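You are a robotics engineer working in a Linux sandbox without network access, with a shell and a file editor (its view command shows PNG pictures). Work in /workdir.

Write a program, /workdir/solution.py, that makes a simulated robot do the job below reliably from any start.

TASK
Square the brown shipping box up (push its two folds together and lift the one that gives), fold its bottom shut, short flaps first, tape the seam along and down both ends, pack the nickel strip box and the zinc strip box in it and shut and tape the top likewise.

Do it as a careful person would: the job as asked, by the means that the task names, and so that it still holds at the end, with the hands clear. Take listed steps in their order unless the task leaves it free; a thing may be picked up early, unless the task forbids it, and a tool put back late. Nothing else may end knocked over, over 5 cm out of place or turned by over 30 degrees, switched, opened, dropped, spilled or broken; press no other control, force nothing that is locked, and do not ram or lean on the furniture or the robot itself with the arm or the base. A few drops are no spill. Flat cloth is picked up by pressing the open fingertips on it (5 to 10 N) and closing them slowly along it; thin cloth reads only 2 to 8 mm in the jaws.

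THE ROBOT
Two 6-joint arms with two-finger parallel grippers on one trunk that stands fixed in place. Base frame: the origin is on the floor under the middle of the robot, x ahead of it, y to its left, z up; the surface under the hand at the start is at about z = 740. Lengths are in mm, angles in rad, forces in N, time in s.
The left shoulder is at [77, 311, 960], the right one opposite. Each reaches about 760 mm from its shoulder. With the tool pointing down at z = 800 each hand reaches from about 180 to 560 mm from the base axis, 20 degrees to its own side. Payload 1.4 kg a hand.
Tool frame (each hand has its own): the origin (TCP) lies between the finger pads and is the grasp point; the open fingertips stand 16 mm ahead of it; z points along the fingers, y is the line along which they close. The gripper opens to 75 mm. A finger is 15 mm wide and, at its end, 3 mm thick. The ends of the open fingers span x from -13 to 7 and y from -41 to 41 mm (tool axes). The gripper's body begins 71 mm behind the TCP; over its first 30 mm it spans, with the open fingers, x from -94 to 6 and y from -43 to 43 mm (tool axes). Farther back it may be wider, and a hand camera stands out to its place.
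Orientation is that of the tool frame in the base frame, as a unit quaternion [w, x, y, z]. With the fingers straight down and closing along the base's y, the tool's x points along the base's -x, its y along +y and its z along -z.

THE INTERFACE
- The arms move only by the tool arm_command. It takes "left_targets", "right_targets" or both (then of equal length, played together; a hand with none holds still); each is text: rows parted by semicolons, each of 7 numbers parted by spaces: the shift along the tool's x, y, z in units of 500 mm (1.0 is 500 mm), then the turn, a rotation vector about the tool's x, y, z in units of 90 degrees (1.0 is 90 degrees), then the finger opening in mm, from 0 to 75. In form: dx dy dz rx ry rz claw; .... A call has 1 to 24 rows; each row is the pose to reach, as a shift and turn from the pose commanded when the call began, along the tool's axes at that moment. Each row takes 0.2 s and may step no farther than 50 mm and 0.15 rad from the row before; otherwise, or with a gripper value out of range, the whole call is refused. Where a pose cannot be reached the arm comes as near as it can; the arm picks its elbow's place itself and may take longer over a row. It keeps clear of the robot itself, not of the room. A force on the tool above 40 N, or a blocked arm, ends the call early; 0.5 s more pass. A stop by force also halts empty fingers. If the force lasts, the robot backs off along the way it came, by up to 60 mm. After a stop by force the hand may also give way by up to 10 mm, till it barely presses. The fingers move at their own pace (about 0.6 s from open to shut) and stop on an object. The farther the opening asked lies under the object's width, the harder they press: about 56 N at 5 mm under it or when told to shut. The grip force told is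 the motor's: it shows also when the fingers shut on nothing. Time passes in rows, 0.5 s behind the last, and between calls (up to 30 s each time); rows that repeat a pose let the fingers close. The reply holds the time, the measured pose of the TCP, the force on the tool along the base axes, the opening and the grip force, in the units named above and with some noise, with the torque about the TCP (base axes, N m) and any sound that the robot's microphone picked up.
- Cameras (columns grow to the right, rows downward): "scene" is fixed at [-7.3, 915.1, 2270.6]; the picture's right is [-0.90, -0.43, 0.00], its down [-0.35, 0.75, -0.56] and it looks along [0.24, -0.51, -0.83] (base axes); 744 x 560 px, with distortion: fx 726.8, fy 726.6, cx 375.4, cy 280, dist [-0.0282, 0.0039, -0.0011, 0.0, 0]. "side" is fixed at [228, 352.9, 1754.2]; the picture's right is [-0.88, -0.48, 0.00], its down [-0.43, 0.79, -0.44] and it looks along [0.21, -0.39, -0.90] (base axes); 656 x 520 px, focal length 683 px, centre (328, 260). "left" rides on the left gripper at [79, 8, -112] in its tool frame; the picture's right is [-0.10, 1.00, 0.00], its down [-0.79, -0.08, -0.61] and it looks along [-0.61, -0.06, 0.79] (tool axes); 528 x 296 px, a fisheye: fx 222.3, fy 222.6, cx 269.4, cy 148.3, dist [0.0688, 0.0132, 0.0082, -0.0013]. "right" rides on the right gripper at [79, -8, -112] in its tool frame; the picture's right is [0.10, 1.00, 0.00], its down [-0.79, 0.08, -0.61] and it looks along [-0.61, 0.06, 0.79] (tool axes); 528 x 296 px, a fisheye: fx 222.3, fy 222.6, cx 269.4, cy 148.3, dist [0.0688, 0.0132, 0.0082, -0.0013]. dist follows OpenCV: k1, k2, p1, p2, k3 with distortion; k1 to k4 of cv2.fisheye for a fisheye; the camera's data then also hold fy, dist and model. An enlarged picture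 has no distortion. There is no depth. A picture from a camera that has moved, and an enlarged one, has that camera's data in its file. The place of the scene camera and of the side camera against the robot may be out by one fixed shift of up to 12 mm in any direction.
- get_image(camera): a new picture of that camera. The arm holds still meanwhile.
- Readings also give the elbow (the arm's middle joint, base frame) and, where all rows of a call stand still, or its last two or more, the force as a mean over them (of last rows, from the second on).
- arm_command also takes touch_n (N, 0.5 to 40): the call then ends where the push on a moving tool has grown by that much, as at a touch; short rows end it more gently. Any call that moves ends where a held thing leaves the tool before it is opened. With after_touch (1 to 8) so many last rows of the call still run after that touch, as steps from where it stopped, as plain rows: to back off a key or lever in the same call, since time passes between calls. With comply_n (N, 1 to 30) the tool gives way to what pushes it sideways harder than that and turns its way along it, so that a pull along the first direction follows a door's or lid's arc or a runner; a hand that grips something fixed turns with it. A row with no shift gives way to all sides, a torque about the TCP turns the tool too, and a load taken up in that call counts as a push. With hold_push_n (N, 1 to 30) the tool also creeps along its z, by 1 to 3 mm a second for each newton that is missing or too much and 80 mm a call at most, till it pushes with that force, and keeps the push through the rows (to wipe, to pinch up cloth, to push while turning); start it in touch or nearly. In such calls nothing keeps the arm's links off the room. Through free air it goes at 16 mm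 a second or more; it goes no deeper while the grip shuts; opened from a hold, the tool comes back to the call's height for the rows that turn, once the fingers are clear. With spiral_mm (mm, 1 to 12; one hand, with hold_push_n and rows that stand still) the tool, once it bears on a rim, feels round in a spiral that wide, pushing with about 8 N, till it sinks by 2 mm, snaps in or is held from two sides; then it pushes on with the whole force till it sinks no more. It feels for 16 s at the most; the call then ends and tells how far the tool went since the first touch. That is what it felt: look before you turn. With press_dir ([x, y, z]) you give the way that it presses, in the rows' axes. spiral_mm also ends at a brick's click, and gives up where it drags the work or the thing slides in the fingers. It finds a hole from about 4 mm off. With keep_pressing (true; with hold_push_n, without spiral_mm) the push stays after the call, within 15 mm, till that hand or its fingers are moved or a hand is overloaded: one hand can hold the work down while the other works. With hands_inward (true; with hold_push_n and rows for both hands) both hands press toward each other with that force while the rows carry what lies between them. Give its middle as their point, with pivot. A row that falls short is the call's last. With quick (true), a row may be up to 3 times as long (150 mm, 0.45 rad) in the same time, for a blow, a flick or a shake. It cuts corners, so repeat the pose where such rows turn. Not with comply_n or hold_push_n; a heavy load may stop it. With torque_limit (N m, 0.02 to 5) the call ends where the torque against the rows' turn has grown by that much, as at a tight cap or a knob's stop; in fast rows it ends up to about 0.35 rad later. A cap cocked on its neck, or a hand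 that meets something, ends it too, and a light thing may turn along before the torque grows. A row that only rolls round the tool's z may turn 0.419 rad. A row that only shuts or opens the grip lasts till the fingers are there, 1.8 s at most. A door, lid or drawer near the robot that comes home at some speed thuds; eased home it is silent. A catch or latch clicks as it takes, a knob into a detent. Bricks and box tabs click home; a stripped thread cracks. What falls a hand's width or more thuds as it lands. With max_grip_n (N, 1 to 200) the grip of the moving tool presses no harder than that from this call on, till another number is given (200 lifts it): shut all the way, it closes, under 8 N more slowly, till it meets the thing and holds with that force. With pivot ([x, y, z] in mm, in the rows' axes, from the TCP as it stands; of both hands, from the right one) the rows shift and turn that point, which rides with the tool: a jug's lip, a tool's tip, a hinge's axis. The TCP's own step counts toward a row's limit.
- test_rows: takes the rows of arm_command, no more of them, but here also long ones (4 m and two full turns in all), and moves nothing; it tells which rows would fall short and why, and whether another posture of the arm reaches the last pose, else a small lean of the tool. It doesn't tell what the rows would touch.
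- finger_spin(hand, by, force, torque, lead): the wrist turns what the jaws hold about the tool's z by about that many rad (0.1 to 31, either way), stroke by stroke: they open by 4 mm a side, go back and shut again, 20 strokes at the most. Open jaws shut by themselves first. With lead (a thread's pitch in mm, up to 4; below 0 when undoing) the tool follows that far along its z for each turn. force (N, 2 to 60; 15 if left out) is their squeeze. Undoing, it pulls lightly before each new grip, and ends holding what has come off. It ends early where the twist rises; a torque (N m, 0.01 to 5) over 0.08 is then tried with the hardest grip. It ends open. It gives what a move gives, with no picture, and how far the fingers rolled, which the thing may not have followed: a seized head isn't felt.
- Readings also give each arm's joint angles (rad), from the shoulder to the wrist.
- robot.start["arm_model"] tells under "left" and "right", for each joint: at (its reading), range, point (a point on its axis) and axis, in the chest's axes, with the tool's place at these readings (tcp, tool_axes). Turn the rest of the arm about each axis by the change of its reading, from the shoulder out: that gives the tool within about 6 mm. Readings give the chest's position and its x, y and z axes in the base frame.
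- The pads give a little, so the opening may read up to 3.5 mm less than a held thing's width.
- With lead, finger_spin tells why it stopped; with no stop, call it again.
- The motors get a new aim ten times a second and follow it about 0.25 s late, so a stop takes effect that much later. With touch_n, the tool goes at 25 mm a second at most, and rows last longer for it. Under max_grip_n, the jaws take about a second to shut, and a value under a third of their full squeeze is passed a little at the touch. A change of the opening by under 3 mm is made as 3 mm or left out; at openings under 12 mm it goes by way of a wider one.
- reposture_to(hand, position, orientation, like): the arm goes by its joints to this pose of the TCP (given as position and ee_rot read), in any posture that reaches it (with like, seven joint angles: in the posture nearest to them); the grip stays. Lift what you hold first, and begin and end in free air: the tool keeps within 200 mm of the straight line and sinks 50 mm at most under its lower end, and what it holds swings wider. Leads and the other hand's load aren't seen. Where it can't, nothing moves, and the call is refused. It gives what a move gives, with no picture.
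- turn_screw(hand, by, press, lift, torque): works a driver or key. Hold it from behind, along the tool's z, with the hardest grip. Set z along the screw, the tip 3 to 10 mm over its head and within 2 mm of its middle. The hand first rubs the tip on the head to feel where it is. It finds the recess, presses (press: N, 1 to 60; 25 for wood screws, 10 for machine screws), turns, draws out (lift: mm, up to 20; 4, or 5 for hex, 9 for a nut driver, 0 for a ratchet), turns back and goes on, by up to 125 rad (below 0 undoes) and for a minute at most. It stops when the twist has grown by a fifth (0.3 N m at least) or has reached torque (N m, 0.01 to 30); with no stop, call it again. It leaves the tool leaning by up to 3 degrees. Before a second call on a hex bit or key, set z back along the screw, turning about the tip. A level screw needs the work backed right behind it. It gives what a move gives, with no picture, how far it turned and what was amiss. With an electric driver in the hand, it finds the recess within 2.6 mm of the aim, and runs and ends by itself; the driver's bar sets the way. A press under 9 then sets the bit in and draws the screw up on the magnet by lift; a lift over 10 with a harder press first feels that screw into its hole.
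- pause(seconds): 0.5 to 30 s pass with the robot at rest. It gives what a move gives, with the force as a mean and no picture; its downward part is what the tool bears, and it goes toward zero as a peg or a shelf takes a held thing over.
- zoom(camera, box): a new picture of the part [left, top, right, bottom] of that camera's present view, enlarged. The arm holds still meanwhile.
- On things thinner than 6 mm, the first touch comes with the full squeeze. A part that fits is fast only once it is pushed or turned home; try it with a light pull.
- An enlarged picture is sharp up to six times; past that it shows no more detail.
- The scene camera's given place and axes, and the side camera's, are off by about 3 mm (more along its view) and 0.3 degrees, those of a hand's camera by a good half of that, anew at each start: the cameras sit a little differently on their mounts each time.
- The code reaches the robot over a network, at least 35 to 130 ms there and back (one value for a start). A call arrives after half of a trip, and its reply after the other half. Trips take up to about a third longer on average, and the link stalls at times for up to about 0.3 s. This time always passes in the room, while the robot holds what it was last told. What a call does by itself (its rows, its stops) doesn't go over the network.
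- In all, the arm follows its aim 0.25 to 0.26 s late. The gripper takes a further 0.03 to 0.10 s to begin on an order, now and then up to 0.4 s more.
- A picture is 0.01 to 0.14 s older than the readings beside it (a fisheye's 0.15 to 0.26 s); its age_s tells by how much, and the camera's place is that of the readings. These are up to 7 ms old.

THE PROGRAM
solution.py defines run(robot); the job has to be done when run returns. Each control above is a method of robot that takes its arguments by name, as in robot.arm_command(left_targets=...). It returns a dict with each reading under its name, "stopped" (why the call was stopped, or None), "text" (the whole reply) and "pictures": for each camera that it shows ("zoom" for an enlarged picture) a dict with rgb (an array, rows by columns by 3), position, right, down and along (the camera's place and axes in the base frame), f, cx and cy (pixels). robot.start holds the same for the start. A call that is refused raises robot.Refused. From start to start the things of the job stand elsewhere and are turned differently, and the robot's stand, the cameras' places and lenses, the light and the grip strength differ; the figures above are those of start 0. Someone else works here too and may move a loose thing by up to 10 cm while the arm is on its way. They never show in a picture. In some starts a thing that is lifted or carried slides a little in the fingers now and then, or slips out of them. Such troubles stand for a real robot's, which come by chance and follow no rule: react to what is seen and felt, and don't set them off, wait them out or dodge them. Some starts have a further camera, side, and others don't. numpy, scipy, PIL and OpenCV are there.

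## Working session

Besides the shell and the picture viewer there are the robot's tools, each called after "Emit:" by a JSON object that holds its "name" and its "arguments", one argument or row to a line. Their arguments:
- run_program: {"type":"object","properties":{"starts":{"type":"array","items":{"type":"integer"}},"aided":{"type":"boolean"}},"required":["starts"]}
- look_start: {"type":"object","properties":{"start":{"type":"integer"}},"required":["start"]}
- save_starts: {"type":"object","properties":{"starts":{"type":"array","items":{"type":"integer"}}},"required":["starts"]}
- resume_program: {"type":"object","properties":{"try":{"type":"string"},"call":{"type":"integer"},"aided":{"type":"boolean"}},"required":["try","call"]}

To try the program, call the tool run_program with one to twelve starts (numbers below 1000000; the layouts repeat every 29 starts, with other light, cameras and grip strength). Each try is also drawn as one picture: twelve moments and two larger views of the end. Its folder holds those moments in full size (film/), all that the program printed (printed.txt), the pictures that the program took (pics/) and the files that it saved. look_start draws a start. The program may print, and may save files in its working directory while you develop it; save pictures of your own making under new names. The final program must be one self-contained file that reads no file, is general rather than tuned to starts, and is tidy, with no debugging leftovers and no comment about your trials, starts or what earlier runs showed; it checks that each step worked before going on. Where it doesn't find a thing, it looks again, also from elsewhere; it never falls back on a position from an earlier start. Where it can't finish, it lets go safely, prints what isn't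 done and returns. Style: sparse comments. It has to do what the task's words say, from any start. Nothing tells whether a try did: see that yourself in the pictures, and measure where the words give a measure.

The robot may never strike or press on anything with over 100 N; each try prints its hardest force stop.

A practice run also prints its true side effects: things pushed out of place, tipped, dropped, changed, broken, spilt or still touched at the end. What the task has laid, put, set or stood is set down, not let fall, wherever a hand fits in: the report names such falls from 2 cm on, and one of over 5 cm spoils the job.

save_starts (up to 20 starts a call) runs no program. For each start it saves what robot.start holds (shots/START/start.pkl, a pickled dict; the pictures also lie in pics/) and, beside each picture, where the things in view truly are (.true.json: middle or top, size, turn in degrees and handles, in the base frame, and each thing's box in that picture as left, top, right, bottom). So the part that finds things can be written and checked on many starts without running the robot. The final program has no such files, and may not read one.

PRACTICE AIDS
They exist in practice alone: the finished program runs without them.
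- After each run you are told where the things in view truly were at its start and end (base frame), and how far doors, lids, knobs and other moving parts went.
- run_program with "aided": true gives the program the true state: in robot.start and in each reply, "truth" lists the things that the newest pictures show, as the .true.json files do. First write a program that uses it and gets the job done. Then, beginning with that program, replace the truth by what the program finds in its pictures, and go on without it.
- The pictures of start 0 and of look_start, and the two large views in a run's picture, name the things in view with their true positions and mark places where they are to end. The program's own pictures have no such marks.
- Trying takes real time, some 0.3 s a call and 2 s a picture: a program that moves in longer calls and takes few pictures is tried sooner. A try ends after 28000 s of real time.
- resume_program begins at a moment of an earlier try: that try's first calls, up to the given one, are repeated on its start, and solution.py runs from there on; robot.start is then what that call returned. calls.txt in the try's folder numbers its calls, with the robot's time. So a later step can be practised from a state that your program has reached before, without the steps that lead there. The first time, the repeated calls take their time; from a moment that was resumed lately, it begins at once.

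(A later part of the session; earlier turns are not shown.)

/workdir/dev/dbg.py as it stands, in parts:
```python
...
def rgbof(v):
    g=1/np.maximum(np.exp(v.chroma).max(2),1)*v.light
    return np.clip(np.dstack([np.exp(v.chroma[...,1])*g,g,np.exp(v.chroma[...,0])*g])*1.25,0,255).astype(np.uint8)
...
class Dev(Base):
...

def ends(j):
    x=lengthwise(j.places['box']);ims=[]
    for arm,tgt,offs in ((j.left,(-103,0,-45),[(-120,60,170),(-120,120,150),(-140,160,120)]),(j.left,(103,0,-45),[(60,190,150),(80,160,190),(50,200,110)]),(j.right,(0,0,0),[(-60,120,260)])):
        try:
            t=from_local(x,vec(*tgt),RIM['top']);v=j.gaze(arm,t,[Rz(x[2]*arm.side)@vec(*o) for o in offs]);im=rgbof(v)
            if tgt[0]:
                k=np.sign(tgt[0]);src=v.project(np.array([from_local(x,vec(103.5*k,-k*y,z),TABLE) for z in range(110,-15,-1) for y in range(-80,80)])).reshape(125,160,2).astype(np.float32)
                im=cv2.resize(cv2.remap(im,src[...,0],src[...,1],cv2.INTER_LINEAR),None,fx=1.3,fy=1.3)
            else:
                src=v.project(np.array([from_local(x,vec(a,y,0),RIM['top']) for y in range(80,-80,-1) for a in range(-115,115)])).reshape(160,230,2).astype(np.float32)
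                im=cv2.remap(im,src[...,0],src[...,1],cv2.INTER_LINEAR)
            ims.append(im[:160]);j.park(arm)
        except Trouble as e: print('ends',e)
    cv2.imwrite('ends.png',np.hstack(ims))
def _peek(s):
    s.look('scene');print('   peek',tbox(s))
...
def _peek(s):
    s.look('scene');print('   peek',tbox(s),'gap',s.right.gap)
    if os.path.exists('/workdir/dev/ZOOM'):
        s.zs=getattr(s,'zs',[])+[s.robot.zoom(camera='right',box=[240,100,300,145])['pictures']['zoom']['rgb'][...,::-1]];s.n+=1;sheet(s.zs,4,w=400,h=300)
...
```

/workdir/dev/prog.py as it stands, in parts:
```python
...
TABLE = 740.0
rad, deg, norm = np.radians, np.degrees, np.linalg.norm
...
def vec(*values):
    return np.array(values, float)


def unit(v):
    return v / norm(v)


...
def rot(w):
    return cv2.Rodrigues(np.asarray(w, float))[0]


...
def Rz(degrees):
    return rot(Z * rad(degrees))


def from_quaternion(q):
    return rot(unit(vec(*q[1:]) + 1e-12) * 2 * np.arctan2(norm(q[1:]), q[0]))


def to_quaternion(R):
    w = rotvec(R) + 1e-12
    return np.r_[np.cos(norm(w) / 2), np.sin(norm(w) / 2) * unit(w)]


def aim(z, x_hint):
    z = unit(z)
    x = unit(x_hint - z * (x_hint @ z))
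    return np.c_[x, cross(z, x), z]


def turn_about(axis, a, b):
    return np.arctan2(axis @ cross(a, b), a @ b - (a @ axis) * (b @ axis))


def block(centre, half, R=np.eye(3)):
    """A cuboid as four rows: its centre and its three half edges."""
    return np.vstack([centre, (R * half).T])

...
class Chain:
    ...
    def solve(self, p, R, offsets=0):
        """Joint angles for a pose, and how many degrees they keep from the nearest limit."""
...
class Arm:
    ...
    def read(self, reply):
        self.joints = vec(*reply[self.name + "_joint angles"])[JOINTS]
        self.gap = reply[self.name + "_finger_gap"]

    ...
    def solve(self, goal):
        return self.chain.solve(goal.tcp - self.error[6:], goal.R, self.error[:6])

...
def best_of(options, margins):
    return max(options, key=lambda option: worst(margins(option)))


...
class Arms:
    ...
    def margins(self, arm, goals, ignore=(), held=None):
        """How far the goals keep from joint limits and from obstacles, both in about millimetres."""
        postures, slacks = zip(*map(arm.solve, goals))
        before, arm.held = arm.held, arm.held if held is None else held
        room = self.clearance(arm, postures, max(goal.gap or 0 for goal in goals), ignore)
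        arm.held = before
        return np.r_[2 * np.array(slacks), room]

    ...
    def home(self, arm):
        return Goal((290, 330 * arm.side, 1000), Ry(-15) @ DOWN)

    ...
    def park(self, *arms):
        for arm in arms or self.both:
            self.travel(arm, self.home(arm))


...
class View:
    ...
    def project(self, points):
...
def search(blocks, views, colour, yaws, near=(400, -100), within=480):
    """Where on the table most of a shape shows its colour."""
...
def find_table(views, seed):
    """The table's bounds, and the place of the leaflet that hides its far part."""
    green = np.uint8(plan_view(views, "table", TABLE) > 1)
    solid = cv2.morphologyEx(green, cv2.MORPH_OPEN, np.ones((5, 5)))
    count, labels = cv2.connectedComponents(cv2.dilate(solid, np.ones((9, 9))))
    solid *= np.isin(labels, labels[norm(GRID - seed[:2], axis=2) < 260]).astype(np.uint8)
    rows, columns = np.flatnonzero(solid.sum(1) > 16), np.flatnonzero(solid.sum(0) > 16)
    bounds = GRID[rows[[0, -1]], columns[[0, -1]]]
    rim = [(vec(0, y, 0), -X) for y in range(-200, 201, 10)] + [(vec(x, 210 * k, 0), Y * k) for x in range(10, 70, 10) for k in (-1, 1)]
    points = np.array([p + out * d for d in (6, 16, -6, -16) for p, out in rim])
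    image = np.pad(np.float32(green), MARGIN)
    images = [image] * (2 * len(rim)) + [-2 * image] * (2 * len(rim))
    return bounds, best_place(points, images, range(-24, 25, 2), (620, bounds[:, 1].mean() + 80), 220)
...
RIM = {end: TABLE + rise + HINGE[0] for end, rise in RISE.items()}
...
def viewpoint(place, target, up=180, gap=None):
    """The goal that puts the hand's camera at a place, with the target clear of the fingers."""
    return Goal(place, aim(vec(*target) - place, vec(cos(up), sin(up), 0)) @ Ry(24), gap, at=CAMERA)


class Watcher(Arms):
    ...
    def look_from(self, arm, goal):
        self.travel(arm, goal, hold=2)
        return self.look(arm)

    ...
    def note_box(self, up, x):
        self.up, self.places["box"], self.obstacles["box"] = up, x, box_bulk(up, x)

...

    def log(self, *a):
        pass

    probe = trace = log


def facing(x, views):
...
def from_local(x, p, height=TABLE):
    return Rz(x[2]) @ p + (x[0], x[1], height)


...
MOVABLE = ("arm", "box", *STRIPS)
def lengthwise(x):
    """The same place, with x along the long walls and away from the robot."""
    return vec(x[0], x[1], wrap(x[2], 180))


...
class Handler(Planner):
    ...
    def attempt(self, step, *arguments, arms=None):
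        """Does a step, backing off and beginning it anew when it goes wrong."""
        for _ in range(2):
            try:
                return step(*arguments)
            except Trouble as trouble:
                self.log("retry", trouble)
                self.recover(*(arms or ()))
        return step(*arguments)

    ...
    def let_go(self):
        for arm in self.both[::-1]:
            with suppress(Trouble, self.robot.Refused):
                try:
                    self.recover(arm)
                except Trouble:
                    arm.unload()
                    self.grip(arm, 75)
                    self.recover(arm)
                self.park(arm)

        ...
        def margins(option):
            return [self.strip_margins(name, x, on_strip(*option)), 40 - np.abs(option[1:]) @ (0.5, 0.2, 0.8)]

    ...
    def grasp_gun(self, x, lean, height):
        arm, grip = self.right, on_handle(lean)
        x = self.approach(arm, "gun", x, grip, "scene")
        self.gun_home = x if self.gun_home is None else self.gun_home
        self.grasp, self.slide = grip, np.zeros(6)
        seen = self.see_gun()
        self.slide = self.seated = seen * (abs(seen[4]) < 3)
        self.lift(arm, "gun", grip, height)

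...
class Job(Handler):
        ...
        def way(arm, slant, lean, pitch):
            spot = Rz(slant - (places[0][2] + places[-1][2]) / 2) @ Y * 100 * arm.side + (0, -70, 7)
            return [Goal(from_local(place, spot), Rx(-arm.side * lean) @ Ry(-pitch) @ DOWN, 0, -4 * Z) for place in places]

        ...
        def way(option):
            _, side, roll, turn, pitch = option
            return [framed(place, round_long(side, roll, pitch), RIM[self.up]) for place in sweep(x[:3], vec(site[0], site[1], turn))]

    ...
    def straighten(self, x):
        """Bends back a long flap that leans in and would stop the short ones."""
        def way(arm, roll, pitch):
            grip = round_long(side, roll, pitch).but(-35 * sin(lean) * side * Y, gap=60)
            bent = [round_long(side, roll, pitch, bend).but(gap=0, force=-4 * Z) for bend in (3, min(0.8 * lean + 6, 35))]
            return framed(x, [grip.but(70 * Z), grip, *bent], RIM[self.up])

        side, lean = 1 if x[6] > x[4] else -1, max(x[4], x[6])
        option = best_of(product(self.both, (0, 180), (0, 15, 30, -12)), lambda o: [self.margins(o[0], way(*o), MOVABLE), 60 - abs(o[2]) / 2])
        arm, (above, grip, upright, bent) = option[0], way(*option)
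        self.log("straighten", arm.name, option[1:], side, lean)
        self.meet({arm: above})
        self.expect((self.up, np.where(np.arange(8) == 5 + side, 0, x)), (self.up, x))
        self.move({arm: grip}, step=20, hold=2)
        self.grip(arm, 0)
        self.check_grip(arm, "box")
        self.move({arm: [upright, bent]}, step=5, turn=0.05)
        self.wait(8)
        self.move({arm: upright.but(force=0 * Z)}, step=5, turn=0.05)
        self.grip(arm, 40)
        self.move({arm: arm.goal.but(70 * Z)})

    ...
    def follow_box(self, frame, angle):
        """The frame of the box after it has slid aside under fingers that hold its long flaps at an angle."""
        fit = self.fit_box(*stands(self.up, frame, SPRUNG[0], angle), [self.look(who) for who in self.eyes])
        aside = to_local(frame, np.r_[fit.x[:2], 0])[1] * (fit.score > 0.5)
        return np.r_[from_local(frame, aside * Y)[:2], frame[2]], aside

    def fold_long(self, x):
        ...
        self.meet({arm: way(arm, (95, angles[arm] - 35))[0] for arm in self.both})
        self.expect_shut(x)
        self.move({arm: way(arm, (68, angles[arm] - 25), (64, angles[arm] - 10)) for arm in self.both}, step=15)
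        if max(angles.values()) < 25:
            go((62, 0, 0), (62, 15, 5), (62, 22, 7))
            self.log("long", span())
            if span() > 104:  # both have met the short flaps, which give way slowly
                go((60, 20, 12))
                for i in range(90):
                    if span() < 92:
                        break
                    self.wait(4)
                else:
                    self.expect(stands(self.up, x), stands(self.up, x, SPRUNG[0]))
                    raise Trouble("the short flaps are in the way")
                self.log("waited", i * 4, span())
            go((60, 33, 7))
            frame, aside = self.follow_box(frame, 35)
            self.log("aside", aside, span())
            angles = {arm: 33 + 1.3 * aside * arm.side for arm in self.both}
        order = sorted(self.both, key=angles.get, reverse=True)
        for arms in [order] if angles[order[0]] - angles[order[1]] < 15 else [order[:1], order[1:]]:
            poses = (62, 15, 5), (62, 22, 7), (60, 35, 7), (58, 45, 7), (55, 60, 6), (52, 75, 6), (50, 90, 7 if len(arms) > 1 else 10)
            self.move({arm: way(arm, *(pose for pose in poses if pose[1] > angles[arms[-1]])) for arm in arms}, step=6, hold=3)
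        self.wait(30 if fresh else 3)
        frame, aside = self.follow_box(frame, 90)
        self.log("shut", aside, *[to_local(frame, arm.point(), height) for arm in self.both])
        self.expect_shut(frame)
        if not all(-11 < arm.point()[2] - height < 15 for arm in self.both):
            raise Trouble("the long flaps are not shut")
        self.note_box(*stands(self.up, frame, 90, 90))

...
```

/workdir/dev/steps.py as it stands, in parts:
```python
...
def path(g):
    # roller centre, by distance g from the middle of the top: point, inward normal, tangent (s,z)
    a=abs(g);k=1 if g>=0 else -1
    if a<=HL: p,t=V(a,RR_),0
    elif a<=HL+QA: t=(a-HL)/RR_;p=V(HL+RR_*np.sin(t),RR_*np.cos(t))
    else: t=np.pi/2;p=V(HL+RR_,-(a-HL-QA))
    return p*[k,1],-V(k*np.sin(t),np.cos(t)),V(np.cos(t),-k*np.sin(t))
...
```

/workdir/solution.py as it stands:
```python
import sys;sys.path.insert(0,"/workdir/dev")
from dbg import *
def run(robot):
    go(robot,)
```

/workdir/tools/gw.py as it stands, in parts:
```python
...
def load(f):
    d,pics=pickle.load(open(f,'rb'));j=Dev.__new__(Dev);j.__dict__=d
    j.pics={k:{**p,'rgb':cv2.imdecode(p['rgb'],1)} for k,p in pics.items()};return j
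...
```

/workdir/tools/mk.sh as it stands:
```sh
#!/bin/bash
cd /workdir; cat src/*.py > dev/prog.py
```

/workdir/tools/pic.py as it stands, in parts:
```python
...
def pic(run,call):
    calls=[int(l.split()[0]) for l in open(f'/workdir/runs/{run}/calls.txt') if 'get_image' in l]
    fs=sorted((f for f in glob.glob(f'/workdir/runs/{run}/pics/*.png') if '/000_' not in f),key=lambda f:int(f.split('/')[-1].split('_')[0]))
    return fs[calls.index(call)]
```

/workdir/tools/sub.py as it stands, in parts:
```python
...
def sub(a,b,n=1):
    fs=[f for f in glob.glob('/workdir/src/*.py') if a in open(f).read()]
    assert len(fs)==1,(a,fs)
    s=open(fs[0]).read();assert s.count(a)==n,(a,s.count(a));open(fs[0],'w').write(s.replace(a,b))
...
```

```bash
cd /workdir; grep -hE "^[0-9]+ at (gun|nickel|zinc)" runs/10[0-9]_*/log.txt runs/11*_*/log.txt runs/09[5-9]_*/log.txt | sed -E 's/^[0-9]+ at ([a-z]+) \(([^,]*),([^,]*),([^)]*)\)/\1 \2 \3 \4/' | awk '{n[$1]++; if($4>5||($2*$2+$3*$3)>90)print} END{for(k in n)print k,n[k]}'; cat tools/pic.py; grep -n -E "^(59[0-9]|60[0-3])" runs/112_start116/calls.txt | cut -c1-200; grep -E "^59[0-9]|^60[0-9]" runs/112_start116/dev.txt
```

```text
zinc 2.1 -1.0 5.4
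gun -9.4 3.3 -0.3
gun -4.5 0.4 5.7
zinc 15.0 -30.2 39.6
gun 13.3 -6.1 16.3
gun -8.8 4.3 0.8
nickel -4.2 1.8 5.6
gun -43.9 -9.4 -6.5
gun -37.3 -16.5 -7.1
gun -31.7 -10.8 -8.0
gun -27.5 -10.2 -7.6
gun -16.7 -10.1 -7.6
gun -9.1 3.9 5.2
gun -5.9 3.2 8.9
gun -9.8 1.1 5.3
gun -9.1 2.3 5.3
gun -9.2 4.2 4.6
gun -8.9 2.5 5.3
gun -9.4 2.3 5.0
gun -9.3 2.6 4.6
zinc 147
gun 199
nickel 122
import glob
def pic(run,call):
    calls=[int(l.split()[0]) for l in open(f'/workdir/runs/{run}/calls.txt') if 'get_image' in l]
    fs=sorted((f for f in glob.glob(f'/workdir/runs/{run}/pics/*.png') if '/000_' not in f),key=lambda f:int(f.split('/')[-1].split('_')[0]))
    return fs[calls.index(call)]
590:590 1178.6 s arm_command
591:591 1182.7 s arm_command
592:592 1182.8 s get_image
593:593 1182.9 s get_image
594:594 1186.9 s arm_command
595:595 1187.0 s get_image
596:596 1187.1 s get_image
597:597 1189.4 s arm_command
598:598 1191.4 s arm_command
599:599 1191.5 s get_image
600:600 1198.2 s arm_command
601:601 1203.6 s arm_command
602:602 1208.4 s arm_command
603:603 1213.0 s arm_command
590 left 96 16.2 (-21,44,-83) (-0.7,4.6,2.7,9.1,5.0,-2.4) (43,48,92,-9,55,59) step 7 8 
607 left 96 16.3 (-20,44,-83) (-0.7,4.5,2.8,9.0,5.4,-2.4) (43,48,92,-9,55,59) step 0 9 
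```

```bash
cd /workdir; python3 -c "
import sys;sys.path.insert(0,'tools')
from pic import pic
import cv2,numpy as np
ims=[cv2.imread(pic('112_start116',c)) for c in (592,595,599)]
g=[l for l in open('runs/112_start116/log.txt') if 'at gun' in l];print(g)
c=int(g[0].split()[0]);ims+= [cv2.imread(pic('112_start116',k)) for k in (c-5,c-2,c+2)]
cv2.imwrite('view/b.png',np.vstack([np.hstack(ims[:3]),np.hstack(ims[3:])]))
"; grep -E "gun" runs/112_start116/log.txt | cut -c1-150; grep -B3 -A8 "zinc (15.0,-30.2" runs/*/log.txt | cut -c1-170
```

```text
['192 at gun (0.5,-1.1,1.7)\n', '597 at gun (13.3,-6.1,16.3)\n']
42 gun (565.6,-473.0,5.9) 0.96 634
188 gun (565.9,-473.4,6.4) 0.97 194
191 gun (566.9,-473.2,6.0) 0.95 114
192 at gun (0.5,-1.1,1.7)
593 gun (554.6,-480.3,6.2) 0.98 193
596 gun (556.1,-478.0,6.0) 0.95 104
597 at gun (13.3,-6.1,16.3)
767 gun (555.1,-486.7,6.9) 0.98 173
runs/104_start102/log.txt-481 zinc (258.8,38.0,89.3) 0.98 129
runs/104_start102/log.txt-481 take zinc [180 10 0 -10] 19.4
runs/104_start102/log.txt-483 zinc (256.2,39.0,89.2) 0.96 73
runs/104_start102/log.txt:484 at zinc (15.0,-30.2,39.6)
runs/104_start102/log.txt-485 TROUBLE the zinc is not in the left hand
runs/104_start102/log.txt-CK 486
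runs/104_start102/log.txt-493 box top (364.1,-98.9,-0.4,91.2,0.4,1.5,18.5,2.4) 0.94 255
runs/104_start102/log.txt-     T front(360,-27,787) yaw -1.0 tilt 90 shear 89 B 90/90/90/90 T 1/0/17/-0
runs/104_start102/log.txt-493 STEP pack top
runs/104_start102/log.txt-495 contents nickel 27
runs/104_start102/log.txt-495 contents zinc 0
runs/104_start102/log.txt-495 pack zinc [(6.8,11.8,26.8,34.8,117.7,122.7,115.6,115.6) 39.2] (0.0,1.0,0.0)
```

View /workdir/view/b.png

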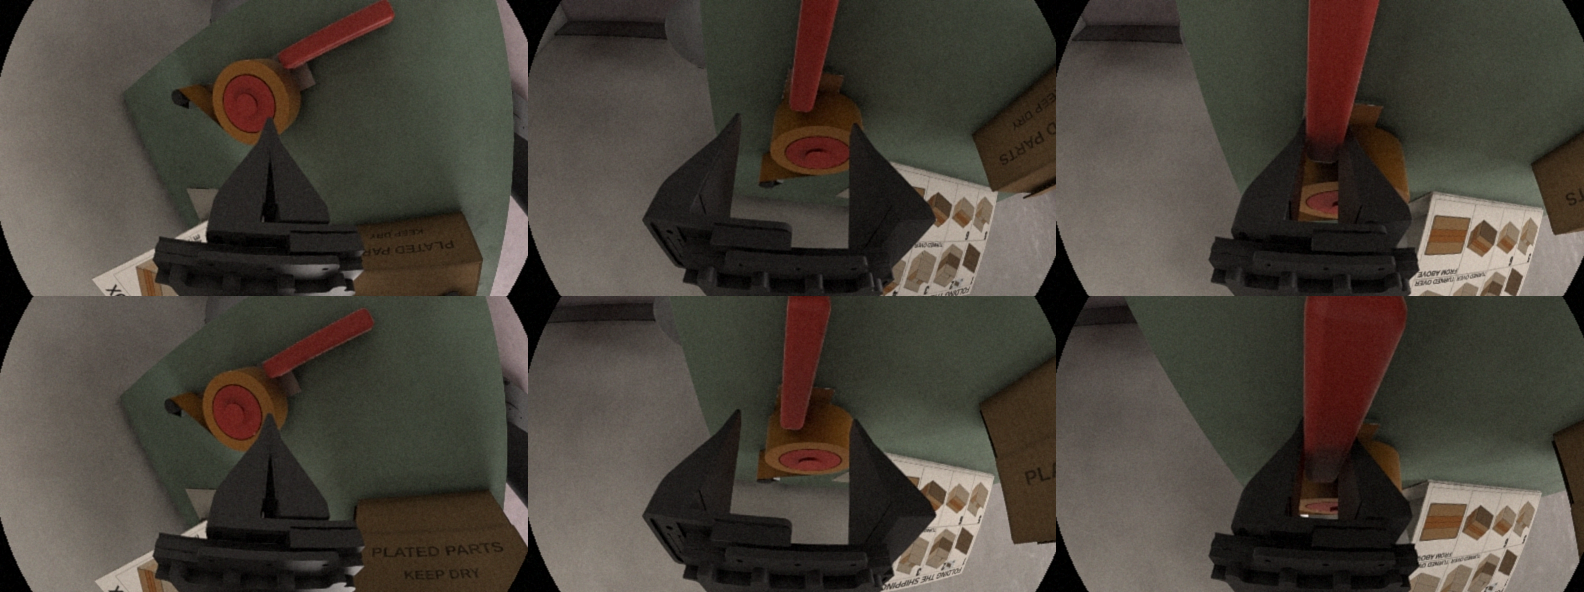

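```bash
cd /workdir; grep -hE "^[0-9]+ land -167" runs/10[0-9]_*/log.txt runs/11*_*/log.txt | sed -E 's/.* err(\([^)]*\)) raw(\([^)]*\)).*seen ([0-9.]+) (\([^)]*\)).*/\4 e\1/' | sort | tr '\n' ' ' | fold -w 200
```

```text
(-0,-1,-1,-1) e(-8,4,1) (-1,2,-1,-0) e(-10,3,-2) (-1,3,-1,-0) e(-7,6,-3) (-1,3,1,-1) e(-5,5,2) (-6,-18,3,-0) e(-8,-10,-16) (0,-1,-0,-0) e(-8,7,0) (0,-1,-1,-0) e(-10,-6,6) (0,-1,-1,-0) e(-8,2,4) (0,-1,
0,-1) e(-7,-0,-3) (0,-1,0,1) e(-10,-2,-4) (0,-2,-2,-0) e(-7,10,7) (0,-4,-1,0) e(-9,-1,3) (0,0,1,-1) e(-5,7,-2) (0,2,-1,-0) e(-6,2,-2) (1,-1,-1,0) e(-10,2,-3) (1,-2,0,-0) e(-8,0,-1) (1,-2,0,1) e(-10,-3
,-4) (1,-2,1,-1) e(-6,-3,-1) (1,-3,0,-1) e(-6,3,3) (1,-4,1,-0) e(-8,-7,-3) (1,-6,1,1) e(-9,-3,-5) (1,1,-1,-1) e(-8,6,0) (1,2,-1,-0) e(-8,4,0) (1,2,-1,-0) e(-9,3,-0) (11,-19,19,-1) e(-9,-85,2) (2,-0,-0
,-1) e(-7,8,-0) (2,-2,-1,0) e(-11,1,-3) (2,-3,-1,-0) e(-10,-1,-3) (2,-5,0,-1) e(-11,-2,0) (2,-6,-1,-1) e(-9,-4,3) (2,0,-0,-1) e(-6,4,1) (2,0,0,-1) e(-8,6,1) (2,1,-1,-1) e(-7,6,2) (2,1,5,-0) e(-12,5,-0
) (3,-0,0,-1) e(-8,1,-0) (3,-0,0,-1) e(-8,5,2) (3,-0,1,-1) e(-5,-0,2) (3,-0,1,0) e(-8,7,0) (3,-1,-0,-1) e(-3,2,3) (3,-1,-0,-1) e(-9,75,5) (3,-1,4,-1) e(-14,2,-2) (3,-2,-0,-1) e(-11,1,-0) (3,-2,-0,-1) 
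e(-7,73,3) (3,-2,0,0) e(-7,-3,1) (3,-2,1,-1) e(-5,2,1) (3,-2,1,-1) e(-8,-2,-1) (3,-2,6,-1) e(-14,-6,2) (3,-3,-0,-1) e(-5,4,5) (3,-3,0,-1) e(-12,2,0) (3,-4,1,-0) e(-11,-1,-3) (3,-5,1,0) e(-10,9,-8) (3,
-5,1,0) e(-9,-2,-3) (3,-7,1,0) e(-10,-1,-4) (3,0,-0,-1) e(-10,3,2) (3,2,-0,-1) e(-7,6,3) (4,-0,-1,-1) e(-13,74,6) (4,-1,-0,-1) e(-10,2,2) (4,-1,-0,-1) e(-9,5,3) (4,-1,-1,-1) e(-8,5,2) (4,-1,0,-1) e(-1
0,5,-0) (4,-1,0,-1) e(-9,3,1) (4,-1,1,-0) e(-7,4,-0) (4,-2,-1,-0) e(-11,3,1) (4,-2,-1,-0) e(-7,2,2) (4,-2,0,-1) e(-9,2,1) (4,-2,1,-0) e(-8,-1,-2) (4,-2,1,-1) e(-5,0,0) (4,-3,-1,0) e(-13,4,-1) (4,-3,1,
-1) e(-10,-0,-0) (4,-4,1,0) e(-9,-1,-4) (4,-5,-0,-0) e(-4,0,-2) (4,-5,1,-1) e(-4,-1,2) (4,-5,1,-1) e(-9,-2,2) (4,0,0,-1) e(-8,8,2) (4,0,1,-1) e(-9,73,3) (4,1,1,-0) e(-10,5,-1) (4,3,5,-1) e(-13,8,0) (5
,-1,-0,-1) e(-0,70,7) (5,-2,-1,-1) e(-7,72,7) (5,-2,1,-1) e(-9,-1,2) (5,-5,1,-0) e(-8,-1,2) (5,0,0,-1) e(-7,4,3) (5,2,-0,-0) e(-11,9,2) (6,-2,-1,-0) e(-9,1,5) (6,-2,-1,-1) e(-9,3,5) (6,-2,1,-0) e(-9,-
2,3) (6,-3,2,-1) e(-10,-3,3) (6,-3,3,0) e(-9,4,2) (6,2,-2,-0) e(-9,11,8) (7,-2,1,-0) e(-2,74,2) (7,-5,2,-0) e(-8,9,-5) (7,-6,1,0) e(-9,10,-7) (8,4,-3,-0) e(-12,0,2) (9,-11,16,-1) e(-12,-55,5) (9,1,-2,
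-1) e(-11,9,9) 
```

```bash
cd /workdir; cat tools/sub.py; python3 - <<'E'
import sys;sys.path.insert(0,'tools')
from sub import *
sub('''        self.slide = self.seated = seen * (abs(seen[4]) < 3)
''','''        self.slide = seen * (abs(seen[4]) < 3)
        self.seated = self.slide * (abs(seen[2]) < 10)  # so little is the camera's own error
''')
sub('''        frame, aside = self.follow_box(frame, 90)
        self.log("shut", aside, *[''','''        frame = self.follow_box(frame, 90)[0]
        self.log("shut", *[''')
E
cat > tools/final.py <<'E'
"""src/*.py without the logging -> solution.py"""
import glob,re,ast
text=''.join(open(f).read() for f in sorted(glob.glob('/workdir/src/*.py')))
text=text.replace('''
    def log(self, *a):
        pass

    probe = trace = log
''','')
drop=re.compile(r'\s*((self\.|job\.|self\.job\.)(log|trace)\(|job\.sight =|job\.offset =|self\.seen =)')
text='\n'.join(l for l in text.split('\n') if not drop.match(l))
text=text.replace('for i in range(90):','for _ in range(90):')
text=text.replace('except Trouble as trouble:','except Trouble:')
text=re.sub(r'\n*\n(# -{20,})',r'\n\n\n\1',text).rstrip()+'\n'
tree=ast.parse(text)
assert not re.search(r'\.(log|trace|probe|seen|sight)\b',text.replace('np.log',''))
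for f in ast.walk(tree):
    if isinstance(f,ast.FunctionDef):
        st={n.id for n in ast.walk(f) if isinstance(n,ast.Name) and isinstance(n.ctx,ast.Store)}|{a.arg for a in f.args.args}
        ld={n.id for n in ast.walk(f) if isinstance(n,ast.Name) and isinstance(n.ctx,ast.Load)}
        if st-ld-{'_','self'}: print('unused in',f.name,st-ld-{'_','self'})
for name in {n.name for n in ast.walk(tree) if isinstance(n,(ast.FunctionDef,ast.ClassDef))}|{t.id for n in tree.body if isinstance(n,ast.Assign) for t in ast.walk(n) if isinstance(t,ast.Name)}|{n.attr for n in ast.walk(tree) if isinstance(n,ast.Attribute) and isinstance(n.ctx,ast.Store)}:
    if len(re.findall(r'\b%s\b'%name,text))<2 and not name.startswith('__'): print('once only',name)
open('/workdir/solution.py','w').write(text)
print(len(text.split('\n')),'lines, longest',max(map(len,text.split('\n'))))
E
python3 tools/final.py; awk 'length>140' solution.py | wc -l; grep -n "#" solution.py | grep -v -- "-----" | cut -c1-200
```

```text
import glob
def sub(a,b,n=1):
    fs=[f for f in glob.glob('/workdir/src/*.py') if a in open(f).read()]
    assert len(fs)==1,(a,fs)
    s=open(fs[0]).read();assert s.count(a)==n,(a,s.count(a));open(fs[0],'w').write(s.replace(a,b))
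def redef(name,text):
    import re
    for f in glob.glob('/workdir/src/*.py'):
        s=open(f).read();m=re.search(r'^( *)def %s\(.*?(?=\n+\1(?:def |@)|\n\n\n\S|\n*\Z)'%name,s,re.S|re.M)
        if m:
            open(f,'w').write(s[:m.start()]+text.strip('\n')+s[m.end():]);return
    assert 0,name
unused in find_table {'count'}
unused in way {'arm'}
once only from_quaternion
1932 lines, longest 144
6
129:BLOCKED = 95  # a command farther than this from the tool would stop the arm
358:                if key.startswith(arm.name) and "reach" in key:  # a row that falls short ends the call for both arms
446:# Each colour as a depth in u = log(R/G), v = log(B/G): positive inside.
456:# Spreads of the six joint offsets, the base shift, and the camera's shift and turn on its mount.
461:BLEED = 0.4  # px by which a colour may reach beyond its edge
469:        if arm:  # the readings are true near the middle of an arm's reach
551:        keep = (plus != minus) & ~hits(self.p, rays + 10 * out, blocks)  # narrow slots show no clean edge
675:HINGE = (46.0, 42.0)  # of the long and short flaps, from the middle of the walls
677:FLAT = 2.3  # the shear of the flat box
745:# The gun as it lies, x towards its head: its red handle and hub, its handle and roll from close by, and all of it.
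752:# The leaflet's sloping face and what is behind it, from the middle of its foot.
759:# Camera places and picture headings that between them show each joint's offset.
895:        shut = up != "side" and x[4] > 45  # the angle of shut flaps shows best from low down
1205:MASSES = {"gun": vec(0.5, 31.5, 4.5, 29), "nickel": vec(0.15, 0, 0, 18), "zinc": vec(0.15, 0, 0, 18)}  # kg, and where
1206:OFF_CENTRE = -30  # of the grip on a strip box, so that the palm fits between the walls
1279:        if arm.load == "gun" and arm.lag()[2] > 14:  # its head has drooped in the jaws
1346:        self.seated = self.slide * (abs(seen[2]) < 10)  # so little is the camera's own error
1401:PRESS, HOLD = 7.5, 13  # on the gun's roller, and on the flaps beside it
1443:            self.offset[1] *= 0.9 if job.up == "bottom" else 0.35  # the low box shows few edges
1525:SPRUNG = 78, 52  # the angles to which folded short and long flaps spring back
1595:            go(backstop(6).but((stop + 12) * Y), lifter(-243, 16, 0))  # a fold that has ridden up drops back
1738:            if span() > 104:  # both have met the short flaps, which give way slowly
```

```bash
cd /workdir; grep -l from_quaternion dev/*.py tools/*.py; python3 - <<'E'
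import sys;sys.path.insert(0,'tools')
from sub import *
sub('''def from_quaternion(q):
    return rot(unit(vec(*q[1:]) + 1e-12) * 2 * np.arctan2(norm(q[1:]), q[0]))


''','')
sub('''    count, labels = cv2.connectedComponents(cv2.dilate(solid, np.ones((9, 9))))''','''    labels = cv2.connectedComponents(cv2.dilate(solid, np.ones((9, 9))))[1]''')
sub('''        def way(arm, roll, pitch):
            grip = round_long''','''        def way(roll, pitch):
            grip = round_long''')
sub('''        option = best_of(product(self.both, (0, 180), (0, 15, 30, -12)), lambda o: [self.margins(o[0], way(*o), MOVABLE), 60 - abs(o[2]) / 2])
        arm, (above, grip, upright, bent) = option[0], way(*option)
        self.log("straighten", arm.name, option[1:], side, lean)
''','''        arm, *option = best_of(product(self.both, (0, 180), (0, 15, 30, -12)),
                               lambda o: [self.margins(o[0], way(*o[1:]), MOVABLE), 60 - abs(o[2]) / 2])
        above, grip, upright, bent = way(*option)
        self.log("straighten", arm.name, option, side, lean)
''')
s=open('dev/dbg.py').read()
a=s.index('def ends(j):');b=s.index('def _peek(s):')
s=s[:a]+'''def from_quaternion(q):
    return rot(unit(vec(*q[1:]) + 1e-12) * 2 * np.arctan2(norm(q[1:]), q[0]))
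def ends(j):
    x=lengthwise(j.places['box']);ims=[]
    far=[(a,b*k,c) for a in(50,80,110) for b in(0,100,160,220) for c in (130,180,230) for k in(-1,1)]
    for tgt,offs in (((-103,0,-45),[(-120,60,170),(-120,120,150),(-140,160,120)]),((103,0,-45),far),((0,0,0),[(-60,-120,260),(-60,120,260)])):
        try:
            t=from_local(x,vec(*tgt),RIM['top'])
            opts=[(arm,viewpoint(t+Rz(x[2])@vec(*o),t,u),o) for arm in j.both for o in offs for u in range(0,360,30)]
            opts=[o for o in opts if o[0].solve(o[1])[1]>3]
            arm,g,o=max(opts,key=lambda o:min(j.margins(o[0],[o[1]]).min(),25)+30*abs(o[2][0])/norm(o[2]))
            v=j.look_from(arm,g);im=rgbof(v)
            if tgt[0]:
                k=np.sign(tgt[0]);src=v.project(np.array([from_local(x,vec(103.5*k,-k*y,z),TABLE) for z in range(110,-15,-1) for y in range(-80,80)])).reshape(125,160,2).astype(np.float32)
                im=cv2.resize(cv2.remap(im,src[...,0],src[...,1],cv2.INTER_LINEAR),None,fx=1.3,fy=1.3)
            else:
                src=v.project(np.array([from_local(x,vec(a,y,0),RIM['top']) for y in range(80,-80,-1) for a in range(-115,115)])).reshape(160,230,2).astype(np.float32)
                im=cv2.remap(im,src[...,0],src[...,1],cv2.INTER_LINEAR)
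            ims.append(im[:160]);j.park(arm)
        except (Trouble,ValueError) as e: print('ends',e)
    cv2.imwrite('ends.png',np.hstack(ims))
'''+s[b:]
open('dev/dbg.py','w').write(s)
E
tools/mk.sh; python3 - <<'E'
import sys,os;os.environ['DRY']='1';sys.path.insert(0,'/workdir/dev')
from dbg import *
for st in (116,119,124,127,128,129,132,133):
    f=sorted(glob.glob('/workdir/runs/112_start%d/ck_*.pkl'%st),key=lambda f:int(f.split('_')[-1][:-4]))[-1]
    j=Dev.__new__(Dev);j.__dict__=pickle.load(open(f,'rb'));j.note_box('top',j.places['box'])
    for a in j.both: a.q=a.solve(j.home(a))[0]
    x=lengthwise(j.places['box']);t=from_local(x,vec(103,0,-45),RIM['top'])
    offs=[(a,b*k,c) for a in(50,80,110) for b in(0,100,160,220) for c in (130,180,230) for k in(-1,1)]
    opts=[(arm,viewpoint(t+Rz(x[2])@vec(*o),t,u),o,u) for arm in j.both for o in offs for u in range(0,360,30)]
    opts=[o for o in opts if o[0].solve(o[1])[1]>3]
    arm,g,o,u=max(opts,key=lambda o:min(j.margins(o[0],[o[1]]).min(),25)+30*abs(o[2][0])/norm(o[2]))
    print(st,x,len(opts),arm.name,o,u,j.margins(arm,[g]))
E
```

```text
dev/prog.py
116 [ 450.79 -155.24    1.17] 13 left (50, 220, 130) 60 [29.67 30.38]
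119 [ 449.8  -153.91   -0.13] 12 left (50, 160, 180) 30 [19.7  32.66]
124 [402.79 -24.3   16.93] 80 left (110, 100, 180) 270 [30.73 31.77]
127 [ 450.77 -177.01   -1.4 ] 15 right (50, -160, 230) 60 [21.34 56.89]
128 [ 434.21 -100.12    9.87] 24 left (80, 220, 130) 60 [42.02 39.32]
129 [ 449.98 -152.28   -0.1 ] 12 left (50, 160, 180) 30 [19.38 32.66]
132 [ 443.3  -151.59   -0.99] 7 left (50, 160, 180) 30 [13.76 32.92]
133 [ 449.88 -151.2     1.33] 7 left (50, 220, 130) 60 [24.64 30.36]
```

```bash
cd /workdir; python3 tools/final.py; mkdir -p old/c17a; cp src/*.py old/c17a/; cp solution.py old/c17a/solution.txt; python3 -c "import solution"
```

```text
1929 lines, longest 144
```

Emit:
{"name": "run_program", "arguments": {
  "starts": [140,141,142,143,144,145,146,147,148,149,150,151]
}}

```text
start 140: the program ran to its end; ended at 1377 s after 759 calls; force stops 0; side effects: none; picture: runs/113_start140/film.png
truly, at the start (base frame, mm): brown shipping box middle [450.0, -155.0, 742.0], turned -90.0 degrees; nickel strip box middle [372.0, 90.0, 758.0], turned -105.0 degrees; brown shipping box inside top [410.0, -155.0, 813.0], turned -90.0 degrees; zinc strip box middle [591.0, 84.0, 758.0], turned -124.0 degrees; brown shipping box back bottom flap middle [369.0, -295.0, 751.0], turned to 0.0 degrees (shut 90.0, open 0.0); brown shipping box front bottom flap middle [369.0, -155.0, 742.0], turned to 0.0 degrees (shut 90.0, open 0.0); brown shipping box left bottom flap middle [373.0, -125.0, 748.0], turned to 0.0 degrees (shut 90.0, open 0.0); brown shipping box back wall middle [450.0, -295.0, 751.0], turned to 178.0 degrees (shut 90.0, open 0.0); brown shipping box left wall middle [450.0, -125.0, 748.0], turned to 2.0 degrees (shut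 90.0, open 0.0); brown shipping box back top flap middle [531.0, -295.0, 751.0], turned to 0.0 degrees (shut 90.0, open 0.0); brown shipping box front top flap middle [531.0, -155.0, 742.0], turned to 0.0 degrees (shut 90.0, open 0.0); brown shipping box left top flap middle [527.0, -125.0, 748.0], turned to 0.0 degrees (shut 90.0, open 0.0); red tape gun middle [489.0, -538.0, 769.0], turned 5.0 degrees
truly, at the end (base frame, mm): brown shipping box middle [464.0, -106.0, 787.0], turned -3.0 degrees; nickel strip box middle [481.0, -166.0, 764.0], turned 87.0 degrees; brown shipping box inside top [460.0, -177.0, 748.0], turned -3.0 degrees; zinc strip box middle [425.0, -172.0, 765.0], turned -94.0 degrees; brown shipping box left top flap middle [394.0, -174.0, 829.0], turned to 90.0 degrees (shut 90.0, open 0.0); brown shipping box back top flap middle [459.0, -214.0, 833.0], turned to 90.0 degrees (shut 90.0, open 0.0); brown shipping box left wall middle [359.0, -173.0, 787.0], turned to 89.8 degrees (shut 90.0, open 0.0); brown shipping box back wall middle [457.0, -249.0, 787.0], turned to 90.2 degrees (shut 90.0, open 0.0); brown shipping box front top flap middle [462.0, -141.0, 833.0], turned to 90.3 degrees (shut 90.0, open 0.0); brown shipping box left bottom flap middle [394.0, -174.0, 745.0], turned to 89.7 degrees (shut 90.0, open 0.0); brown shipping box right top flap middle [526.0, -180.0, 829.0], turned to 90.0 degrees (shut 90.0, open 0.0); brown shipping box back bottom flap middle [459.0, -214.0, 742.0], turned to 90.0 degrees (shut 90.0, open 0.0); brown shipping box front bottom flap middle [462.0, -141.0, 742.0], turned to 90.0 degrees (shut 90.0, open 0.0); brown shipping box right wall middle [562.0, -182.0, 787.0], turned to 89.8 degrees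 (shut 90.0, open 0.0); red tape gun middle [500.0, -540.0, 769.0], turned 4.0 degrees
truly, parts that move: brown shipping box back bottom flap turns from 90 (shut) to 0 (open) degrees: 0 at the start, -2 to 90.4 on the way, 90 at the end; brown shipping box front bottom flap turns from 90 (shut) to 0 (open) degrees: 0 at the start, -0.5 to 90.3 on the way, 90 at the end; brown shipping box left bottom flap turns from 90 (shut) to 0 (open) degrees: 0 at the start, 0 to 142.2 on the way, 89.7 at the end; brown shipping box back wall turns from 90 (shut) to 0 (open) degrees: 178 at the start, 45 to 178 on the way, 90.2 at the end; brown shipping box left wall turns from 90 (shut) to 0 (open) degrees: 2 at the start, 2 to 135 on the way, 89.8 at the end; brown shipping box back top flap turns from 90 (shut) to 0 (open) degrees: 0 at the start, -2.1 to 90.3 on the way, 90 at the end; brown shipping box front top flap turns from 90 (shut) to 0 (open) degrees: 0 at the start, -1 to 90.3 on the way, 90.3 at the end; brown shipping box left top flap turns from 90 (shut) to 0 (open) degrees: 0 at the start, 0 to 129.4 on the way, 90 at the end
The box is packed and taped.

start 141: the program ran to its end; ended at 1492 s after 686 calls; force stops 1, the hardest at 40 N; side effects: none; picture: runs/113_start141/film.png
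truly, at the start (base frame, mm): brown shipping box middle [431.0, -79.0, 742.0], turned -81.0 degrees; nickel strip box middle [421.0, 101.0, 758.0], turned -37.0 degrees; brown shipping box inside top [391.0, -85.0, 813.0], turned -81.0 degrees; zinc strip box middle [554.0, 59.0, 758.0], turned -63.0 degrees; red tape gun middle [548.0, -507.0, 769.0], turned 7.0 degrees; brown shipping box right bottom flap middle [380.0, -259.0, 744.0], turned to -0.0 degrees (shut 90.0, open 0.0); brown shipping box back bottom flap middle [371.0, -230.0, 751.0], turned to 0.0 degrees (shut 90.0, open 0.0); brown shipping box right wall middle [456.0, -248.0, 744.0], turned to 2.0 degrees (shut 90.0, open 0.0); brown shipping box back wall middle [452.0, -218.0, 751.0], turned to 178.0 degrees (shut 90.0, open 0.0); brown shipping box back top flap middle [532.0, -205.0, 751.0], turned to 0.0 degrees (shut 90.0, open 0.0)
truly, at the end (base frame, mm): brown shipping box middle [505.0, -43.0, 787.0], turned 105.0 degrees; nickel strip box middle [560.0, -2.0, 767.0], turned 64.0 degrees; brown shipping box inside top [576.0, -24.0, 751.0], turned 105.0 degrees; zinc strip box middle [543.0, 155.0, 758.0], turned -91.0 degrees; brown shipping box front top flap middle [505.0, -43.0, 869.0], turned to 4.4 degrees (shut 90.0, open 0.0); brown shipping box right top flap middle [545.0, 74.0, 867.0], turned to -6.6 degrees (shut 90.0, open 0.0); brown shipping box left top flap middle [599.0, -126.0, 868.0], turned to 0.3 degrees (shut 90.0, open 0.0); red tape gun middle [556.0, -509.0, 769.0], turned 7.0 degrees; brown shipping box right wall middle [550.0, 71.0, 790.0], turned to 92.6 degrees (shut 90.0, open 0.0); brown shipping box left wall middle [602.0, -126.0, 790.0],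 turned to 92.6 degrees (shut 90.0, open 0.0)
truly, parts that move: brown shipping box right bottom flap turns from 90 (shut) to 0 (open) degrees: -0 at the start, -0 to 143.3 on the way, 89.6 at the end; brown shipping box back bottom flap turns from 90 (shut) to 0 (open) degrees: 0 at the start, -2.3 to 90.4 on the way, 87.6 at the end; brown shipping box right wall turns from 90 (shut) to 0 (open) degrees: 2 at the start, 2 to 135 on the way, 92.6 at the end; brown shipping box back wall turns from 90 (shut) to 0 (open) degrees: 178 at the start, 45 to 178 on the way, 87.4 at the end; brown shipping box back top flap turns from 90 (shut) to 0 (open) degrees: 0 at the start, -12.4 to 3.2 on the way, 0.9 at the end; brown shipping box front bottom flap turns from 90 (shut) to 0 (open) degrees: 0 at the start, -2.4 to 90.4 on the way, 89 at the end; brown shipping box left bottom flap turns from 90 (shut) to 0 (open) degrees: 0 at the start, 0 to 142.2 on the way, 89.6 at the end; brown shipping box left wall turns from 90 (shut) to 0 (open) degrees: 2 at the start, 2 to 135 on the way, 92.6 at the end
Not done: packing the strip boxes, shutting and taping the top (a step keeps failing).

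start 142: the program ran to its end; ended at 1443 s after 799 calls; force stops 0; side effects: none; picture: runs/113_start142/film.png
truly, at the start (base frame, mm): brown shipping box middle [350.0, -105.0, 742.0], turned -90.0 degrees; nickel strip box middle [361.0, 136.0, 758.0], turned 115.0 degrees; brown shipping box inside top [310.0, -105.0, 813.0], turned -90.0 degrees; zinc strip box middle [473.0, 180.0, 758.0], turned 133.0 degrees; red tape gun middle [389.0, -488.0, 769.0], turned 5.0 degrees; brown shipping box back bottom flap middle [269.0, -245.0, 751.0], turned to 0.0 degrees (shut 90.0, open 0.0); brown shipping box back wall middle [350.0, -245.0, 751.0], turned to 178.0 degrees (shut 90.0, open 0.0); brown shipping box back top flap middle [431.0, -245.0, 751.0], turned to 0.0 degrees (shut 90.0, open 0.0); brown shipping box front bottom flap middle [269.0, -105.0, 742.0], turned to 0.0 degrees (shut 90.0, open 0.0)
truly, at the end (base frame, mm): brown shipping box middle [426.0, -47.0, 787.0], turned 7.0 degrees; nickel strip box middle [454.0, -106.0, 764.0], turned 97.0 degrees; brown shipping box inside top [435.0, -118.0, 748.0], turned 7.0 degrees; zinc strip box middle [399.0, -120.0, 765.0], turned 96.0 degrees; brown shipping box left top flap middle [370.0, -127.0, 829.0], turned to 89.8 degrees (shut 90.0, open 0.0); brown shipping box back top flap middle [440.0, -154.0, 833.0], turned to 90.0 degrees (shut 90.0, open 0.0); brown shipping box left wall middle [334.0, -131.0, 787.0], turned to 89.9 degrees (shut 90.0, open 0.0); brown shipping box back wall middle [444.0, -190.0, 787.0], turned to 90.1 degrees (shut 90.0, open 0.0); red tape gun middle [396.0, -486.0, 769.0], turned 4.0 degrees; brown shipping box front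 top flap middle [431.0, -83.0, 833.0], turned to 90.2 degrees (shut 90.0, open 0.0); brown shipping box left bottom flap middle [370.0, -127.0, 745.0], turned to 89.7 degrees (shut 90.0, open 0.0); brown shipping box right top flap middle [501.0, -110.0, 829.0], turned to 89.8 degrees (shut 90.0, open 0.0); brown shipping box back bottom flap middle [440.0, -154.0, 742.0], turned to 90.0 degrees (shut 90.0, open 0.0); brown shipping box front bottom flap middle [431.0, -83.0, 742.0], turned to 90.0 degrees (shut 90.0, open 0.0); brown shipping box right wall middle [536.0, -106.0, 787.0], turned to 89.9 degrees (shut 90.0, open 0.0)
truly, parts that move: brown shipping box back bottom flap turns from 90 (shut) to 0 (open) degrees: 0 at the start, -1.9 to 90.4 on the way, 90 at the end; brown shipping box back wall turns from 90 (shut) to 0 (open) degrees: 178 at the start, 45 to 178 on the way, 90.1 at the end; brown shipping box back top flap turns from 90 (shut) to 0 (open) degrees: 0 at the start, -1.7 to 90.3 on the way, 90 at the end; brown shipping box front bottom flap turns from 90 (shut) to 0 (open) degrees: 0 at the start, -0.7 to 90.4 on the way, 90 at the end; brown shipping box left bottom flap turns from 90 (shut) to 0 (open) degrees: 0 at the start, 0 to 142.2 on the way, 89.7 at the end; brown shipping box left wall turns from 90 (shut) to 0 (open) degrees: 2 at the start, 2 to 135 on the way, 89.9 at the end; brown shipping box front top flap turns from 90 (shut) to 0 (open) degrees: 0 at the start, -1.4 to 90.3 on the way, 90.2 at the end; brown shipping box left top flap turns from 90 (shut) to 0 (open) degrees: 0 at the start, 0 to 129.4 on the way, 89.8 at the end
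The box is packed and taped.

start 143: the program ran to its end; ended at 1380 s after 753 calls; force stops 0; side effects: none; picture: runs/113_start143/film.png
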